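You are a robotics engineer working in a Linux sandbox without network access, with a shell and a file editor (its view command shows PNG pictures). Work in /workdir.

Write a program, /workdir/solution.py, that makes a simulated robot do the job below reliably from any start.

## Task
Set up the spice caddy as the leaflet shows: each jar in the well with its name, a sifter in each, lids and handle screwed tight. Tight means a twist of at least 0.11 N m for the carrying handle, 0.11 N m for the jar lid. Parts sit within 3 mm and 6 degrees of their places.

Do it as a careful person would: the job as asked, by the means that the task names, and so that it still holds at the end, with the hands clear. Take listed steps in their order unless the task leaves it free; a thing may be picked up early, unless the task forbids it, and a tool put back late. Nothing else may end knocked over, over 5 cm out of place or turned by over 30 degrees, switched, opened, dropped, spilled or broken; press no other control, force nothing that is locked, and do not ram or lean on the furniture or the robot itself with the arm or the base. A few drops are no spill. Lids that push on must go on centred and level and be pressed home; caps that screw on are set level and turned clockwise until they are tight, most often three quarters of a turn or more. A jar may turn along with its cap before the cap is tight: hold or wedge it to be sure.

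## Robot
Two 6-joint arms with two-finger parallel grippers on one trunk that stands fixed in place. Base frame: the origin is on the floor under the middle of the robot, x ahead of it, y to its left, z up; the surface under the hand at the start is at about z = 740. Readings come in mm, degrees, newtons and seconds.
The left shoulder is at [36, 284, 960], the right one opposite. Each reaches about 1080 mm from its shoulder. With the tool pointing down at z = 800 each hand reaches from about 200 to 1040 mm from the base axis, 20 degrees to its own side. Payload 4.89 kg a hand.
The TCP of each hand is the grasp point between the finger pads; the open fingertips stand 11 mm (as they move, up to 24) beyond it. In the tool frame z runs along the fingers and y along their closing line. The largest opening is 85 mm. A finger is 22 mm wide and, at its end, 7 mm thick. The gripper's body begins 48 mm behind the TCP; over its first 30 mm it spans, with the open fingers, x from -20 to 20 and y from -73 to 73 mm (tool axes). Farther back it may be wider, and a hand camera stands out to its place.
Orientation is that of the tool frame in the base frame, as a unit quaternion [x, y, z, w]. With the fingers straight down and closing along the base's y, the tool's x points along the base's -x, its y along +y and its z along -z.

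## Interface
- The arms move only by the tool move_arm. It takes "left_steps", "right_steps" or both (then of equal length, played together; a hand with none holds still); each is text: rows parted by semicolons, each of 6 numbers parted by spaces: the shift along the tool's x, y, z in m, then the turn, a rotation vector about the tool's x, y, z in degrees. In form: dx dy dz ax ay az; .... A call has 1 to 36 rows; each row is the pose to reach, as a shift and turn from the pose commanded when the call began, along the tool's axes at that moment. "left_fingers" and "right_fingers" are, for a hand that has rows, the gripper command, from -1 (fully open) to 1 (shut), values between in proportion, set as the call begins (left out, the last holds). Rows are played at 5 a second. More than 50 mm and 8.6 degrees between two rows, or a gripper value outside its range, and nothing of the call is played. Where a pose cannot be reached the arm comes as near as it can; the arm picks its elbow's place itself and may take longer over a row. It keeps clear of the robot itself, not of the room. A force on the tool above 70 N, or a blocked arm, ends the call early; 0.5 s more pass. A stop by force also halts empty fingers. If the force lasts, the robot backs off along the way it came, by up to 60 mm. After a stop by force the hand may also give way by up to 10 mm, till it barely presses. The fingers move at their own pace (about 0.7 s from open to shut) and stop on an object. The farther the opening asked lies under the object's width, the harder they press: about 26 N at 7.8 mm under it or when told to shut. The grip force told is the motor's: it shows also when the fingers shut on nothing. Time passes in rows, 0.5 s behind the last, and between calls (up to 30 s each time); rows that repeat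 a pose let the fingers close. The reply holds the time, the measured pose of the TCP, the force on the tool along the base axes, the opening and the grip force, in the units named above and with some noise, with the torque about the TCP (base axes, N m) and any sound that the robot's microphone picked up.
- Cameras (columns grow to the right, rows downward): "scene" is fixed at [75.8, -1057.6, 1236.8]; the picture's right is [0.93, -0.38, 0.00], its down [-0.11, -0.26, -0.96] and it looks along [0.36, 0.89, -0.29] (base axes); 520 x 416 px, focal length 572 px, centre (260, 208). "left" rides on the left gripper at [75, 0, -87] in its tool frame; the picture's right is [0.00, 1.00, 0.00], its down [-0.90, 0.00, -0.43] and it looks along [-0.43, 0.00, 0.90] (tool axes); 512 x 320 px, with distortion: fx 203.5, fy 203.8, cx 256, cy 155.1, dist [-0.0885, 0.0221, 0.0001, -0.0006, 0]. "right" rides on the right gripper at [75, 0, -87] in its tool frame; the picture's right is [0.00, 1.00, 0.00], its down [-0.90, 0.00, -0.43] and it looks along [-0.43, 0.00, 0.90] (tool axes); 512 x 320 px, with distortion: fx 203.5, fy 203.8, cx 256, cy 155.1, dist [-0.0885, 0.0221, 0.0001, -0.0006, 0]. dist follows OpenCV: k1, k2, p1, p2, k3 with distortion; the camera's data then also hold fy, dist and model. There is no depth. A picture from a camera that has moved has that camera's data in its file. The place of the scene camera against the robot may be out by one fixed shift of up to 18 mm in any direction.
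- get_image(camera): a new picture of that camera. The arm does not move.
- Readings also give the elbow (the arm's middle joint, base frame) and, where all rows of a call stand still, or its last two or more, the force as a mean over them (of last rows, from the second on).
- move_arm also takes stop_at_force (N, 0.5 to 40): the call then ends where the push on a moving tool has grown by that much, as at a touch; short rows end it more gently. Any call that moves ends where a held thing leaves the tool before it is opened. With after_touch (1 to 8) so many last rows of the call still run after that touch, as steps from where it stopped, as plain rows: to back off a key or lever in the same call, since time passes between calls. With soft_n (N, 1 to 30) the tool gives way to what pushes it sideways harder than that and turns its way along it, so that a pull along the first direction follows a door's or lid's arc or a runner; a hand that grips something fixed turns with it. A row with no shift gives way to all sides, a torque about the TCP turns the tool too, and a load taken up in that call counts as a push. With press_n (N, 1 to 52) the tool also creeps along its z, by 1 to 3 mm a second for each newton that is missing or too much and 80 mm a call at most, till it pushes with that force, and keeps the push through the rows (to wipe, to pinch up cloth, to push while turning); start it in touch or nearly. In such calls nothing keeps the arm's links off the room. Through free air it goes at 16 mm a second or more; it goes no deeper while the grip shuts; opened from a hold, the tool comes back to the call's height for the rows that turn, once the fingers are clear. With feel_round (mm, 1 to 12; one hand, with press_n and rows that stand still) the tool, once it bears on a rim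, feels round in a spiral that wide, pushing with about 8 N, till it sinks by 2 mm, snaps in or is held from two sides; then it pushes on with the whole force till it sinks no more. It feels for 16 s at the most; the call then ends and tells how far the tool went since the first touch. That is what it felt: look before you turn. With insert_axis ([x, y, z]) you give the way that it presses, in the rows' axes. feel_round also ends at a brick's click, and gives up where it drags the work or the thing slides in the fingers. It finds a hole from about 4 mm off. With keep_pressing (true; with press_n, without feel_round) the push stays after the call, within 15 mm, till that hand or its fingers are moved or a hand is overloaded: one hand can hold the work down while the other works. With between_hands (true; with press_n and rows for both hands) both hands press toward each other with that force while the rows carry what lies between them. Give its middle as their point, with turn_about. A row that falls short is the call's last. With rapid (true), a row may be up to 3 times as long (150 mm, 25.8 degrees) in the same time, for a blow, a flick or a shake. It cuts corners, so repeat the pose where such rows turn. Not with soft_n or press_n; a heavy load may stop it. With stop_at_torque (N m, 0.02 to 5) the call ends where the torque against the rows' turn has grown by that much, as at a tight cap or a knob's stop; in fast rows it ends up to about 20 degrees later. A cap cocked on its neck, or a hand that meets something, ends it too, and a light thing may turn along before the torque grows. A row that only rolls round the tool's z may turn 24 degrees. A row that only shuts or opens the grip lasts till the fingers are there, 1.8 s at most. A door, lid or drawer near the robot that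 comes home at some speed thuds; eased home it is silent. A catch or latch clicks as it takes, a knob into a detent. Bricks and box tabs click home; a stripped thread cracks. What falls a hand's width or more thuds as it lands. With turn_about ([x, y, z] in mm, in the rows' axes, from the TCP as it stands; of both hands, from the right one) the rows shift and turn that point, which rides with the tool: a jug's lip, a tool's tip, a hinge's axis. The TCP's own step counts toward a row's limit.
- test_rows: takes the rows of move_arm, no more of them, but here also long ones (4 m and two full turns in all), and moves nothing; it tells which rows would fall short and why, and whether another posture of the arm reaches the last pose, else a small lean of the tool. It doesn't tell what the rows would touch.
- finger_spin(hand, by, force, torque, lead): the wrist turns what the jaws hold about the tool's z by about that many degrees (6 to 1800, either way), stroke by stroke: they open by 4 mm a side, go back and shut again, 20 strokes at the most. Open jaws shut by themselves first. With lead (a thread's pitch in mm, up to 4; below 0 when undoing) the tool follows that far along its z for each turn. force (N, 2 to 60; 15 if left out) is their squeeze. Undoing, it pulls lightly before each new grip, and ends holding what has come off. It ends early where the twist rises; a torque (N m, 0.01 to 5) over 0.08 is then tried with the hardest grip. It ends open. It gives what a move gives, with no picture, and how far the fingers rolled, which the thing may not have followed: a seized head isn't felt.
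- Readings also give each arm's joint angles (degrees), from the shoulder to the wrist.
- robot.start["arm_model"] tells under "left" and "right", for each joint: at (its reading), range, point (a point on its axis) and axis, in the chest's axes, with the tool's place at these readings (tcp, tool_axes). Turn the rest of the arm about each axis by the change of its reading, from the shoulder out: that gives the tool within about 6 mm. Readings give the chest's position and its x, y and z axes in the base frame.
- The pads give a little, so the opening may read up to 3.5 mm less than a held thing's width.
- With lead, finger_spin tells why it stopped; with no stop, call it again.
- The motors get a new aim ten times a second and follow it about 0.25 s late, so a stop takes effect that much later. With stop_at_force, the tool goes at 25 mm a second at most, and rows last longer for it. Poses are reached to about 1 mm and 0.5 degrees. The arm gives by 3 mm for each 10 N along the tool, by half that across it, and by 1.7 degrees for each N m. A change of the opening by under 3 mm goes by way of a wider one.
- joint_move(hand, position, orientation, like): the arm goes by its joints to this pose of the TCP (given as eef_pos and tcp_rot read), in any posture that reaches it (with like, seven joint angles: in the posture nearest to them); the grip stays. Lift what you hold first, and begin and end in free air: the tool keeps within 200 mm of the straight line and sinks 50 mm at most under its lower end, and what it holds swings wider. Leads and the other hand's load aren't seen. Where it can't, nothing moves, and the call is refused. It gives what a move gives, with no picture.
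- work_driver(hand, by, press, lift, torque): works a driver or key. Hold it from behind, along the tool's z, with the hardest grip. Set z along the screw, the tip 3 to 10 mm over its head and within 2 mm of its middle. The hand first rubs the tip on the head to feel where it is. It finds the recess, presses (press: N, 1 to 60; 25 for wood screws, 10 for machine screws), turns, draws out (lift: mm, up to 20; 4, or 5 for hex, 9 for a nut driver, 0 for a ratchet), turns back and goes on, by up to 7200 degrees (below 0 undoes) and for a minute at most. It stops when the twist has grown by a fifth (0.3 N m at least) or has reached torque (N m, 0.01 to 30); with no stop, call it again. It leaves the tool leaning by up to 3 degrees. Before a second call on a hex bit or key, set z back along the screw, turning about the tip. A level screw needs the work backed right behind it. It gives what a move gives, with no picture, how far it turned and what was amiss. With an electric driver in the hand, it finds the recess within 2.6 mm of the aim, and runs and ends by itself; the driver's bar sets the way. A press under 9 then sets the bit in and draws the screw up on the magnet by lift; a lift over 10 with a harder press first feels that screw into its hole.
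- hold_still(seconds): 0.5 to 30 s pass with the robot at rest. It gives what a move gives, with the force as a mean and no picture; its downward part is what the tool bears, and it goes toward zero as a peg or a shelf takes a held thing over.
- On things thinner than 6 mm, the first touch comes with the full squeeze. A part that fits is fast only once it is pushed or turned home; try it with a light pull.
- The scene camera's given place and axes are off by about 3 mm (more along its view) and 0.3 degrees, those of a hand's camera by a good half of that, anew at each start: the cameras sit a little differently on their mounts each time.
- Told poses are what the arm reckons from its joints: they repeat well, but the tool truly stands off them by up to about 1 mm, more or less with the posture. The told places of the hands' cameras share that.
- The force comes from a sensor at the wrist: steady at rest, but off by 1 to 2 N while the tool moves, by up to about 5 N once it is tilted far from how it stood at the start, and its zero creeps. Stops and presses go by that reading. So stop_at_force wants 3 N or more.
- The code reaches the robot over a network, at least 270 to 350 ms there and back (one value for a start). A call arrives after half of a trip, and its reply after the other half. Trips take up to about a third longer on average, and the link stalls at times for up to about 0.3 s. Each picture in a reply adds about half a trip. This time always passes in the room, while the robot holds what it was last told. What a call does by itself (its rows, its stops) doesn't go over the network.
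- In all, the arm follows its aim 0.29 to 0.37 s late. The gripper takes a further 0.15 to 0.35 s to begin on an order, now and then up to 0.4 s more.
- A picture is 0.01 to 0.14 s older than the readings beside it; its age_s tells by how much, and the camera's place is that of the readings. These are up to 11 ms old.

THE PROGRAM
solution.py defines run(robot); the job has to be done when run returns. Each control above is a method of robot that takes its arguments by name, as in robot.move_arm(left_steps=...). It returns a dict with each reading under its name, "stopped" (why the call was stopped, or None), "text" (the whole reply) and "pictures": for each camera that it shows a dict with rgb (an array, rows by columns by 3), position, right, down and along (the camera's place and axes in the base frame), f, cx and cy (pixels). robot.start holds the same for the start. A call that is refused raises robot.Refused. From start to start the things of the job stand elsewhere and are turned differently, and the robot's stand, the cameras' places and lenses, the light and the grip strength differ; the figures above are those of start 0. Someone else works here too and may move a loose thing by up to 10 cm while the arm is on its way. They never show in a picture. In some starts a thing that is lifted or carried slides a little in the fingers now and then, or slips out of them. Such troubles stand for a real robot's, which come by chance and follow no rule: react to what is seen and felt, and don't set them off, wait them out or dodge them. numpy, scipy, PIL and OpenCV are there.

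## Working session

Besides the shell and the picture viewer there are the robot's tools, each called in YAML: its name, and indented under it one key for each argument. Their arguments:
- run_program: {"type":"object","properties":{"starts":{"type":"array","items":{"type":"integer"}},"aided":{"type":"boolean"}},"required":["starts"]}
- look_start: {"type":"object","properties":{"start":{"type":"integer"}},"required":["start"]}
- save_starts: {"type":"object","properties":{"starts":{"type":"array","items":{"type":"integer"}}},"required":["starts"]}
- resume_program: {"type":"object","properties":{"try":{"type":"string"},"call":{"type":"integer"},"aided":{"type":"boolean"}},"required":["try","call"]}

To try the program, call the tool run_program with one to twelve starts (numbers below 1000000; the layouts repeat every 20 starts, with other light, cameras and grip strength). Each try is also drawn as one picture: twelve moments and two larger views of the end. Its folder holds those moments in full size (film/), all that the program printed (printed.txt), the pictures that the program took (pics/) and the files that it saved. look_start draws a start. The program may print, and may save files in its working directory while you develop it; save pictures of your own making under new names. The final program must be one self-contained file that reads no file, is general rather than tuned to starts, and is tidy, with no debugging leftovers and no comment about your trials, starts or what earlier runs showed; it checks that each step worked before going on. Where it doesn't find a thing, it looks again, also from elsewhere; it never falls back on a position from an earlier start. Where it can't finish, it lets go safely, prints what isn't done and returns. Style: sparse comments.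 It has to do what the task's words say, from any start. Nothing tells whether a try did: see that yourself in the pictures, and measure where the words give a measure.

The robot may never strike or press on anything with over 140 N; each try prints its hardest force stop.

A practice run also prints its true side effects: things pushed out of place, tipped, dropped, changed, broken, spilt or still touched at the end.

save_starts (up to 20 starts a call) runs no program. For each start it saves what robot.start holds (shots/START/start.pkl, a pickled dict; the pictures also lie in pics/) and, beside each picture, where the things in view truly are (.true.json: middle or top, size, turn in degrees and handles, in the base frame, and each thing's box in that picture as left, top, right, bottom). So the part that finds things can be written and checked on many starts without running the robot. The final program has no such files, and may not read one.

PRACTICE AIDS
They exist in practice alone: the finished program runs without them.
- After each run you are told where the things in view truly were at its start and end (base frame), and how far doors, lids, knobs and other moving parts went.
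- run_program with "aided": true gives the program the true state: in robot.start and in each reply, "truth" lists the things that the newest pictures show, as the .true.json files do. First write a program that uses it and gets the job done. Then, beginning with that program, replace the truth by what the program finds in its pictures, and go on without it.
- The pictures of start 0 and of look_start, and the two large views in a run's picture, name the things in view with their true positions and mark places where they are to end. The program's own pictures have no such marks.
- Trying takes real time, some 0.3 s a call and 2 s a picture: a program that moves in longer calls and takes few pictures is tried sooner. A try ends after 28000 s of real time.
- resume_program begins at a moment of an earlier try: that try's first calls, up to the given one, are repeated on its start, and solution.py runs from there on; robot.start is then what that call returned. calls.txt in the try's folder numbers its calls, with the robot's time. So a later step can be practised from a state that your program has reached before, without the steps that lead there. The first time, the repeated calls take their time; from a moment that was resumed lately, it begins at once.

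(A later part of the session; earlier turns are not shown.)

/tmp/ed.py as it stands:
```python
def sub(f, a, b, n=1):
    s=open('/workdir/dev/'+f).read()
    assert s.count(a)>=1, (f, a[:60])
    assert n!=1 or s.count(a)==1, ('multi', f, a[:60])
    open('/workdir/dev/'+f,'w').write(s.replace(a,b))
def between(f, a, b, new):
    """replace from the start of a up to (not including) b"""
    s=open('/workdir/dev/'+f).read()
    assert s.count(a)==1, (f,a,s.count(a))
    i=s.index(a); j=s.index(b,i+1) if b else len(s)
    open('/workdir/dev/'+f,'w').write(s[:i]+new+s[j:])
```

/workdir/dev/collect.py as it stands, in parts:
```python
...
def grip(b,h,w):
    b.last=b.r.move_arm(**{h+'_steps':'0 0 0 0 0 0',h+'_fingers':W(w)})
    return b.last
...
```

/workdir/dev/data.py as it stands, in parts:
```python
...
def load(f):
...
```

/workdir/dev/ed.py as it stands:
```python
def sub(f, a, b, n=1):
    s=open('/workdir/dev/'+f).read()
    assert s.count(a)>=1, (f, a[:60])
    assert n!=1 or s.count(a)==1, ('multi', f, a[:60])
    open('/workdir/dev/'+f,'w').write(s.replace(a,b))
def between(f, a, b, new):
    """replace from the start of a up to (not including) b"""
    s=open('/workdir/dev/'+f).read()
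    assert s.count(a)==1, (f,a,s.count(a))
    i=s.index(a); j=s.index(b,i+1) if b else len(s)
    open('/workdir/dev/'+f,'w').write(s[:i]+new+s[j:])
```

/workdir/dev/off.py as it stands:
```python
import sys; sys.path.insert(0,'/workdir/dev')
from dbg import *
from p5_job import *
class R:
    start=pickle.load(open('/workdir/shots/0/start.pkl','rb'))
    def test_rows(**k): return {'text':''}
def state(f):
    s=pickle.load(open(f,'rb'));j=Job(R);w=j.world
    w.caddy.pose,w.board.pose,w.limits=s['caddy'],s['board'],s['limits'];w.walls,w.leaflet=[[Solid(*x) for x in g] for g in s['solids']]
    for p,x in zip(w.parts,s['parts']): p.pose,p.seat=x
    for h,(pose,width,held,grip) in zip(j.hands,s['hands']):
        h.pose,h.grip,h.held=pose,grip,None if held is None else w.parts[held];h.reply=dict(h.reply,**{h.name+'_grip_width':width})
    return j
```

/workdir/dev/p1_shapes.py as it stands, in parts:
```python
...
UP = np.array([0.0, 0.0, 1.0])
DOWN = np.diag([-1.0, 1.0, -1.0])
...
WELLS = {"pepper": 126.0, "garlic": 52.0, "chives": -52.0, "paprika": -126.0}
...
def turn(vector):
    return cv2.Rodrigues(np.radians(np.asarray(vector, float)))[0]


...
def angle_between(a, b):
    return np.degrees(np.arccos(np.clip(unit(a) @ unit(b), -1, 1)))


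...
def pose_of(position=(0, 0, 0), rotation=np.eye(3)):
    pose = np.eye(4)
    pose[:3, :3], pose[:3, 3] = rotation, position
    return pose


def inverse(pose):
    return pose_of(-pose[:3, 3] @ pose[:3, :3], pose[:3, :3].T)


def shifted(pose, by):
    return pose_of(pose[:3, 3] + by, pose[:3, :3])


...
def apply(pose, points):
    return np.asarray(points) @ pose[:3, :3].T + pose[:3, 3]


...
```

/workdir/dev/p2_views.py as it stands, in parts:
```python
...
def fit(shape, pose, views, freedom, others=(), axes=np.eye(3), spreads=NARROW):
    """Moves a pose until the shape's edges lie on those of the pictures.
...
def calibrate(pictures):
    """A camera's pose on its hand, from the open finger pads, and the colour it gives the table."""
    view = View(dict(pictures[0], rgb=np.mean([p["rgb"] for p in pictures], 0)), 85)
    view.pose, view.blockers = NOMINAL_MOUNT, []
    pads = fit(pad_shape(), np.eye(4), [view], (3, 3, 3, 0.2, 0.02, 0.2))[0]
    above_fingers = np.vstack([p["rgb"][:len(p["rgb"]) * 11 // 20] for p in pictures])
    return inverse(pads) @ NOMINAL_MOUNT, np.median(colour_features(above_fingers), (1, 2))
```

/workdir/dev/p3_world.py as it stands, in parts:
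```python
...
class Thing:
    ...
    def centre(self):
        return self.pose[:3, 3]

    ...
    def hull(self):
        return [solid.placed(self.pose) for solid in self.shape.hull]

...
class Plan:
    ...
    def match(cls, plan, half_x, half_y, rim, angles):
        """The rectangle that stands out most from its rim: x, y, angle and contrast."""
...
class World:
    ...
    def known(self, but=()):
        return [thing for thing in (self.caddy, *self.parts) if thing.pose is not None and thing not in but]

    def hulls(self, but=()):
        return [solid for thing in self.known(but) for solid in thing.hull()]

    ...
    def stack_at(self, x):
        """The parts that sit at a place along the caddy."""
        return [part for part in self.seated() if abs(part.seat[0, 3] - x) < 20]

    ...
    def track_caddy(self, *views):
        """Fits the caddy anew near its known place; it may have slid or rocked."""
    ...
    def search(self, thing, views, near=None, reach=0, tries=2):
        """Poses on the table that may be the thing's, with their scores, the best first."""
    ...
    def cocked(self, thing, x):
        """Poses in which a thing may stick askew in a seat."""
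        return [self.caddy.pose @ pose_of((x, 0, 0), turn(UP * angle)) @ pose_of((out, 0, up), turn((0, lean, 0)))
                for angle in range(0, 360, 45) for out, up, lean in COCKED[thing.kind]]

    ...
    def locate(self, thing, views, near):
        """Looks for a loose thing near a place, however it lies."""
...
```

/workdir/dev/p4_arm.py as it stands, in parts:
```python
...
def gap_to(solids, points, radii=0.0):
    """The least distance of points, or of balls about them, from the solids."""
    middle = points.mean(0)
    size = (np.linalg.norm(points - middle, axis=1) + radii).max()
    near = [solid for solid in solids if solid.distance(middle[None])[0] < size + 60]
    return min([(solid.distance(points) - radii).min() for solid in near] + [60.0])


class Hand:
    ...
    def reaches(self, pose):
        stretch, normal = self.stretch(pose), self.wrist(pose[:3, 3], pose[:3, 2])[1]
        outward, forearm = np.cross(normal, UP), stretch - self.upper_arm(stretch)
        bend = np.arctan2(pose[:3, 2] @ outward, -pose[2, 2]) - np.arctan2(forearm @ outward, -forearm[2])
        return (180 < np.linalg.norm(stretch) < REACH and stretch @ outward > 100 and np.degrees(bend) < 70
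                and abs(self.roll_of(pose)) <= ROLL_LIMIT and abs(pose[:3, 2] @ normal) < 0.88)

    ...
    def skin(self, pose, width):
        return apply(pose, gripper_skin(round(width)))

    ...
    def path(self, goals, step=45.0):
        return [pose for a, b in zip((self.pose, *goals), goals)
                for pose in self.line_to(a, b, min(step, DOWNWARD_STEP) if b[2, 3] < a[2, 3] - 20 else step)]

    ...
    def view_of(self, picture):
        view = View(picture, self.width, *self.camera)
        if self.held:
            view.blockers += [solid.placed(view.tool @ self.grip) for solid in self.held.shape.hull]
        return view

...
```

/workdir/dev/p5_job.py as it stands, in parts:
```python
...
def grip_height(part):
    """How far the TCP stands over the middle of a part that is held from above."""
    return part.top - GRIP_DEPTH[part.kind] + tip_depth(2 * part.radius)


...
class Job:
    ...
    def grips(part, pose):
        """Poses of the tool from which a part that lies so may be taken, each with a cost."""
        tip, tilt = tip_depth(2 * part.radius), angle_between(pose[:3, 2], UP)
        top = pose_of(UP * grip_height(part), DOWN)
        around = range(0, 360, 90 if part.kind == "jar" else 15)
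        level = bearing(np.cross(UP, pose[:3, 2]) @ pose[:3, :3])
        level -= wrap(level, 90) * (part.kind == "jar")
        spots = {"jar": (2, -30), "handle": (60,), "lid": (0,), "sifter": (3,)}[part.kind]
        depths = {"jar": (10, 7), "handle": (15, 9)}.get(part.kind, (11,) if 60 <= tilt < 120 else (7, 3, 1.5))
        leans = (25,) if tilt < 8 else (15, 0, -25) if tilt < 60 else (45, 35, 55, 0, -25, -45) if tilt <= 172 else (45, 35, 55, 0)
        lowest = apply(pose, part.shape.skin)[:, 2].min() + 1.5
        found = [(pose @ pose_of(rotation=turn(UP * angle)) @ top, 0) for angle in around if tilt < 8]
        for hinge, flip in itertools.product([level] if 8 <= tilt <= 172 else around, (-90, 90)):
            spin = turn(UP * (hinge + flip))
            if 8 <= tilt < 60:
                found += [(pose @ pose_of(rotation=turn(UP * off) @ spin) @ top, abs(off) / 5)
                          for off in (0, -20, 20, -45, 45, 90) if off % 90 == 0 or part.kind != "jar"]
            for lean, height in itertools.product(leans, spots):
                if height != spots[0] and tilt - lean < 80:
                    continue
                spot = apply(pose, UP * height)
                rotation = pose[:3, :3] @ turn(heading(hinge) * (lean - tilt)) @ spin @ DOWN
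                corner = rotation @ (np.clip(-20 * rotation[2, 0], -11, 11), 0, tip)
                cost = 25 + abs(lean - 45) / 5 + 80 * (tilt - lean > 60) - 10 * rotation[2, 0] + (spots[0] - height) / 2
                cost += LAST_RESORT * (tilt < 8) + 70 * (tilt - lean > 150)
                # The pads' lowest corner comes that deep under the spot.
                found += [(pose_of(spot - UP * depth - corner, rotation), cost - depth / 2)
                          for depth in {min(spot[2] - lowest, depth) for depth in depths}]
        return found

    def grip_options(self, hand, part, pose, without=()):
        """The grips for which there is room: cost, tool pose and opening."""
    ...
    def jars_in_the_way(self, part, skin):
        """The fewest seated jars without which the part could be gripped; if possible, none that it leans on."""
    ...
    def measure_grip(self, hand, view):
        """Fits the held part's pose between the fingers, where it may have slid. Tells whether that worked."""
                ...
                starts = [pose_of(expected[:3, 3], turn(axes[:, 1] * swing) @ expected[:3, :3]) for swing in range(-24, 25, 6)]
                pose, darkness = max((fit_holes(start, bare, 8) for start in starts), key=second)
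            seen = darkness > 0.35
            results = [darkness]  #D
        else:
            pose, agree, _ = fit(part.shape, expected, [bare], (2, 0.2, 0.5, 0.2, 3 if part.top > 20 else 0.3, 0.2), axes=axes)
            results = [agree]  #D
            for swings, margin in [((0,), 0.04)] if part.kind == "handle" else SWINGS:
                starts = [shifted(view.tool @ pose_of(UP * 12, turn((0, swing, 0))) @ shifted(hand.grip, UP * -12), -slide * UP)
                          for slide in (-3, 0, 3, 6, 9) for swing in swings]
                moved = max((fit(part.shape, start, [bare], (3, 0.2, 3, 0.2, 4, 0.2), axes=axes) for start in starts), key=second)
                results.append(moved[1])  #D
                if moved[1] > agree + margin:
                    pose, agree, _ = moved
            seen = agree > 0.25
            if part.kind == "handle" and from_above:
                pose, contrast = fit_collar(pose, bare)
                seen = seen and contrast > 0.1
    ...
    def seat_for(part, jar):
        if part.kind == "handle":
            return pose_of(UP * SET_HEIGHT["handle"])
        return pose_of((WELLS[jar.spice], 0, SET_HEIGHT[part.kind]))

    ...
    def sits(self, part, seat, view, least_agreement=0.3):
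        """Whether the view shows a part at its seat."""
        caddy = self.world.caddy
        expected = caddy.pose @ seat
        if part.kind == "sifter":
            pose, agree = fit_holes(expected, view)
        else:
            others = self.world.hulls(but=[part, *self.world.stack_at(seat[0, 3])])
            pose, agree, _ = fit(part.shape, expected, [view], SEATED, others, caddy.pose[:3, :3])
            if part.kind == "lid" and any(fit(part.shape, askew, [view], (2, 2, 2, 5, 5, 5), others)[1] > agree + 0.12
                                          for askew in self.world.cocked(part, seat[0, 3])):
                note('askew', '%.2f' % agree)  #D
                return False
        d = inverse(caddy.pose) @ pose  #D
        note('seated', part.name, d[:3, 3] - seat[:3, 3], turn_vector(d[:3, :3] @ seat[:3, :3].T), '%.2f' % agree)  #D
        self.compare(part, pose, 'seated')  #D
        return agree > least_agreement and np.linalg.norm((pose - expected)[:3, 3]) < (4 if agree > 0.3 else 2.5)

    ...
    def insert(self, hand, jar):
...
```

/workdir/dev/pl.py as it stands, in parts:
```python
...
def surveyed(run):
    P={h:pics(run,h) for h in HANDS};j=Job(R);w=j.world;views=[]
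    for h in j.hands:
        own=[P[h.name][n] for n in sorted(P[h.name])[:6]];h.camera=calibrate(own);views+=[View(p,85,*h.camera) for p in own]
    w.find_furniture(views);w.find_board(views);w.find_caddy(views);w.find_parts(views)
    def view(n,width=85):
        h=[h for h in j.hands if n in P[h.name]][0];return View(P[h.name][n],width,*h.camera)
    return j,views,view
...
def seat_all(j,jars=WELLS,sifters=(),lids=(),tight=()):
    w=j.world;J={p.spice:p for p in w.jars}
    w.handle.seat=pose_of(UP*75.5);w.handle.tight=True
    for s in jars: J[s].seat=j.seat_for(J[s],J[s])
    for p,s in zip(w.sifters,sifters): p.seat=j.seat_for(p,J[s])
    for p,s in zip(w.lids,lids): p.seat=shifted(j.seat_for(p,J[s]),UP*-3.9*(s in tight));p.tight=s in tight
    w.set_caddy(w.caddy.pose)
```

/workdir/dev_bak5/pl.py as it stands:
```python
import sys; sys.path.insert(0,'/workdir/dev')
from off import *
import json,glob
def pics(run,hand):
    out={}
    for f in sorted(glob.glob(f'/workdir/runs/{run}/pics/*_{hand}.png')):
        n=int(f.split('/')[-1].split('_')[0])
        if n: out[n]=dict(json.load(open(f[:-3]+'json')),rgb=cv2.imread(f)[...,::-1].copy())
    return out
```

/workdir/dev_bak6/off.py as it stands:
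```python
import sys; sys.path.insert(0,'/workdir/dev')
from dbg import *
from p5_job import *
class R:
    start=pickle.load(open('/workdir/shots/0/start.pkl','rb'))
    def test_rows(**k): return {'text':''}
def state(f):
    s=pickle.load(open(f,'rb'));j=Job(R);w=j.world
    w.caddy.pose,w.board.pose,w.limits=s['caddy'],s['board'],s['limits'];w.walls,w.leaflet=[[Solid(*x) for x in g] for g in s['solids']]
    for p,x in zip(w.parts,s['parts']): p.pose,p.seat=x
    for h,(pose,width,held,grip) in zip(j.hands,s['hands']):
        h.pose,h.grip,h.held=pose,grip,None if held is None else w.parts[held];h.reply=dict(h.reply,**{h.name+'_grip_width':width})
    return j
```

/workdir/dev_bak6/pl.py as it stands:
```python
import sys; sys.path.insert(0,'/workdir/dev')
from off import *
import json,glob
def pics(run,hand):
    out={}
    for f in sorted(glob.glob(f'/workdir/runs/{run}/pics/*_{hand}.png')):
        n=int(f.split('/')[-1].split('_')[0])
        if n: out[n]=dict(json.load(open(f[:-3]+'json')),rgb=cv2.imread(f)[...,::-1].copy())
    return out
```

```bash
cd /workdir/dev; cat > /tmp/v.py <<'E'
import sys,time,os; sys.path.insert(0,'/workdir/dev')
from pl import *
import p5_job
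p5_job.note=lambda *a:print('  ',*a)
j,views,view=surveyed('028_start107');w=j.world
seat_all(j,WELLS,WELLS,('pepper','garlic','chives'),('pepper','garlic'))
lid=w.lids[3];lid.pose=None;h=j.hands[1]
for n in (428,447):
    h.held,h.grip=lid,inverse(pose_of(UP*grip_height(lid),DOWN));print(h.grip[:3,3]);v=view(n,42);v.blockers+=lid.shape.hull;print(j.measure_grip(h,v),angle_between(h.grip[:3,2],-UP))
h.held=None
v=view(539,56);w.track_caddy(v);print('sits',j.sits(lid,j.seat_for(lid,w.jars[3]),v));others=w.hulls(but=[lid,*w.stack_at(-126)])
print([round(fit(lid.shape,a,[v],(2,2,2,5,5,5),others)[1],2) for a in w.cocked(lid,-126)])
j,views,view=surveyed('028_start109');w=j.world
w.sifters.sort(key=lambda s:-s.centre[0]);w.sifters[2:]=sorted(w.sifters[2:],key=lambda s:s.centre[1])
seat_all(j,WELLS,('garlic','chives'));s=w.sifters[3];s.pose=None
V=[view(n) for n in (268,270,272)];print(w.track_caddy(*V));w.locate(s,V,np.array([618,66,875]));print(s.centre,s.axis)
t0=time.time();print([x.name for x in j.jars_in_the_way(s,apply(s.pose,s.shape.skin))],time.time()-t0)
f=lambda o:sorted({(round(c),tuple(g[:3,2].round(1).tolist())) for c,g,o in o})[:4]
for jar in w.jars[:2]: print(jar.name,[f(j.grip_options(h,s,s.pose,w.stack_at(jar.seat[0,3]))) for h in j.hands])
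jar=w.jars[1];h=j.hands[0]
for g,c in j.grips(jar,jar.pose)[:4]:
    print(g[:3,0],h.reaches(g),[(t.name,round(gap_to(t.hull(),h.skin(g,56)),1)) for t in w.known() if gap_to(t.hull(),h.skin(g,56))<8])
E
python3 /tmp/v.py
```

```text
[ 0.00  0.00 17.26]
   grip lid [-0.12  0.02  1.46] [-0.00 -1.06 -0.00] ['0.75', '0.81', '0.80']
True 1.0641627628566994
[ 0.00  0.00 17.26]
   grip lid [0.91 0.01 0.09] [-0.00  0.01 -0.00] ['0.34', '0.38', '0.47']
True 0.006736257300297827
   seated lid [ 1.37 -0.37  0.63] [-0.00 -0.00 -0.00] 0.48
sits True
[np.float64(0.44), np.float64(0.47), np.float64(0.45), np.float64(0.44), np.float64(0.42), np.float64(0.39), np.float64(0.56), np.float64(0.58)]
True
[619.00  67.97 801.12] [ 0.03 -0.82  0.57]
['pepper jar'] 1.2727205753326416
pepper jar [[(5, (0.0, -0.0, -1.0)), (7, (0.0, -0.0, -1.0)), (8, (0.0, -0.0, -1.0)), (19, (0.0, -0.0, -1.0))], [(19, (0.0, -0.0, -1.0)), (21, (0.0, -0.0, -1.0)), (22, (0.0, -0.0, -1.0)), (33, (0.0, -0.0, -1.0))]]
garlic jar [[], []]
[ 0.05 -1.00 -0.00] True [('garlic jar', np.float64(6.0)), ('handle', np.float64(-2.2))]
[ 1.00  0.05 -0.00] True [('garlic jar', np.float64(6.0)), ('handle', np.float64(-9.7))]
[-0.05  1.00  0.00] True [('garlic jar', np.float64(6.0)), ('handle', np.float64(-2.0))]
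[-1.00 -0.05  0.00] True [('garlic jar', np.float64(6.0)), ('handle', np.float64(-9.7))]
```

```bash
cd /workdir/dev; cat > /tmp/p.py <<'E'
import sys; sys.path.insert(0,'/workdir/dev')
from ed import *
W,J='p3_world.py','p5_job.py'
sub(J,'''pose_of(UP * 12, turn((0, swing, 0))) @ shifted(hand.grip, UP * -12), -slide * UP)
                          for slide in (-3, 0, 3, 6, 9)''','''pose_of(UP * 17, turn((0, swing, 0))) @ shifted(hand.grip, UP * -17), -slide * UP)
                          for slide in (-6, -3, 0, 3, 6, 9)''')
sub(J,'''            if part.kind == "lid" and any(fit(part.shape, askew, [view], (2, 2, 2, 5, 5, 5), others)[1] > agree + 0.12
                                          for askew in self.world.cocked(part, seat[0, 3])):''','''            if part.kind == "lid" and agree < 0.58 and any(fit(part.shape, askew, [view], (2, 2, 2, 5, 5, 5), others)[1] > agree
                                                           for askew in self.world.cocked(part, seat[0, 3])):''')
sub(J,'''        found = [(pose @ pose_of(rotation=turn(UP * angle)) @ top, 0) for angle in around if tilt < 8]
''','''        found = [(pose @ pose_of(UP * short, turn(UP * angle)) @ top, 12 * short)
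                 for short in ((0, 4.5) if part.kind == "jar" else (0,)) for angle in around if tilt < 8]
''')
E
python3 /tmp/p.py; python3 /tmp/v.py | head -9
cat > /tmp/e8.py <<'E'
import sys; sys.path.insert(0,"/workdir/dev")
import os; os.environ['OMP_NUM_THREADS']=os.environ['OPENBLAS_NUM_THREADS']='1'
from off import *
import re,glob,time,multiprocessing as mp,p5_job
cv2.setNumThreads(1)
def one(d):
    L=open(d+'/log.txt').read().split('\n');out=[];sh=pickle.load(open(d+'/shots.pkl','rb'));j=Job(R);N=[]
    p5_job.note=lambda *a:N.append(a)
    for h in j.hands: h.camera=calibrate([s for s in sh[:12] if s['hand']==h.name])
    for l in L:
        if q:=re.match(r'\s*\d+ pic (\d+)',l): n=int(q[1])
        m=re.search(r'TRUE held (lid|handle|\w+ jar) \[(.*?)\] err \[(.*?)\] tilt (\S+)/(\S+)',l)
        if m and n<len(sh):
            p=sh[n];h=j.hands[p['hand']=='right'];h.held=[x for x in j.world.parts if x.name==m[1]][0];h.grip=p['grip'];h.reply=dict(h.reply,**{h.name+'_grip_width':p['width']})
            v=h.view_of(p);t0=time.time();ok=j.measure_grip(h,v);P=v.tool@h.grip;e0=np.array(m[3].split(),float);e=P[:3,3]-eval(m[2])
            out.append((d[14:],n,m[1],ok,e0,e,float(m[4]),angle_between(P[:3,2],UP),float(m[5]),N[-1][-1],time.time()-t0))
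    return out
RR=sum(mp.Pool().map(one,[d for d in sorted(glob.glob('/workdir/runs/02[25]_*')) if os.path.exists(d+'/log.txt')],1),[])
for r in RR:
    if np.linalg.norm(r[4]-r[5])>1.2 or abs(r[6]-r[7])>3: print(*r[:6],'tilt old %.0f new %.0f true %.0f'%r[6:9],r[9])
print(len(RR),np.mean([r[-1] for r in RR]))
E
time timeout 560 python3 /tmp/e8.py
```

```text
[ 0.00  0.00 17.26]
   grip lid [-0.12  0.02  1.46] [-0.00 -1.06 -0.00] ['0.75', '0.81', '0.80']
True 1.0641627628563568
[ 0.00  0.00 17.26]
   grip lid [-0.74 -0.10 -4.64] [-0.00 23.50  0.00] ['0.34', '0.39', '0.75']
True 23.5034752892839
   askew 0.48
sits False
[np.float64(0.44), np.float64(0.47), np.float64(0.45), np.float64(0.44), np.float64(0.42), np.float64(0.39), np.float64(0.56), np.float64(0.58)]
022_start50 13 handle True [ 0.20 -2.00 -7.30] [ 0.57 -1.98  1.98] tilt old 83 new 90 true 87 ['0.20', '0.25']
022_start52 43 chives jar True [ 0.40 -1.30 -0.80] [-0.42 -0.65 -1.32] tilt old 83 new 78 true 76 ['0.09', '0.49', '0.50']
022_start59 36 chives jar True [-2.30  0.90  0.60] [-1.08 -0.02  0.92] tilt old 4 new 3 true 5 ['0.37', '0.49', '0.46']
285 1.0803993668472558
real	2m50.033s
user	5m6.975s
sys	0m2.306s
```

```bash
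cd /workdir; ls; ls dev; wc -l dev/p*.py solution.py; cat dev/pl.py
```

```text
dev
dev_bak1
dev_bak2
dev_bak3
dev_bak4
dev_bak5
dev_bak6
pics
runs
shots
solution.py
start0
base0.py
bias.py
build.py
cam0.py
cases.py
collect.py
data.py
dbg.py
ed.py
ev1.py
ev2.py
ev3.py
ev4.py
ev5.py
exp.py
exp9.py
lg.sh
lint.py
off.py
p1_shapes.py
p2_views.py
p3_world.py
p4_arm.py
p5_job.py
pl.py
sb.py
sheet.py
st.py
x_drop.py
x_inj.py
x_r.py
x_r2.py
x_t.py
x_tr.py
x_w.py
   317 dev/p1_shapes.py
   230 dev/p2_views.py
   481 dev/p3_world.py
   215 dev/p4_arm.py
   936 dev/p5_job.py
    36 dev/pl.py
  2048 solution.py
  4263 total
import sys; sys.path.insert(0,'/workdir/dev')
from off import *
import json,glob
def pics(run,hand):
    out={}
    for f in sorted(glob.glob(f'/workdir/runs/{run}/pics/*_{hand}.png')):
        n=int(f.split('/')[-1].split('_')[0])
        if n: out[n]=dict(json.load(open(f[:-3]+'json')),rgb=cv2.imread(f)[...,::-1].copy())
    return out
def surveyed(run):
    P={h:pics(run,h) for h in HANDS};j=Job(R);w=j.world;views=[]
    for h in j.hands:
        own=[P[h.name][n] for n in sorted(P[h.name])[:6]];h.camera=calibrate(own);views+=[View(p,85,*h.camera) for p in own]
    w.find_furniture(views);w.find_board(views);w.find_caddy(views);w.find_parts(views)
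    def view(n,width=85):
        h=[h for h in j.hands if n in P[h.name]][0];return View(P[h.name][n],width,*h.camera)
    return j,views,view
def listing(run,a,b):
    P={h:pics(run,h) for h in HANDS};allp=sorted([(n,h) for h in HANDS for n in P[h]])
    calls=[l.split() for l in open(f'/workdir/runs/{run}/calls.txt') if 'get_image' in l]
    for (n,h),c in zip(allp,calls):
        if a<float(c[1])<b:
            v=View(P[h][n],40); print(c[0],c[1],n,h[0],v.tool[:3,3].round().astype(int),v.tool[:3,2].round(2))
def show(run,ns,cols=3,box=(0,280,76,436),z=1.4):
    P={h:pics(run,h) for h in HANDS};ims=[]
    for n in ns:
        im=(P['left'].get(n) or P['right'][n])['rgb'][box[0]:box[1],box[2]:box[3],::-1]; im=cv2.resize(im,None,fx=z,fy=z,interpolation=cv2.INTER_CUBIC); im=(255*(im/255)**.7).astype(np.uint8)
        cv2.putText(im,str(n),(2,14),0,.5,(0,255,255),1); ims.append(im)
    sheet(ims,cols)
def seat_all(j,jars=WELLS,sifters=(),lids=(),tight=()):
    w=j.world;J={p.spice:p for p in w.jars}
    w.handle.seat=pose_of(UP*75.5);w.handle.tight=True
    for s in jars: J[s].seat=j.seat_for(J[s],J[s])
    for p,s in zip(w.sifters,sifters): p.seat=j.seat_for(p,J[s])
    for p,s in zip(w.lids,lids): p.seat=shifted(j.seat_for(p,J[s]),UP*-3.9*(s in tight));p.tight=s in tight
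    w.set_caddy(w.caddy.pose)
```

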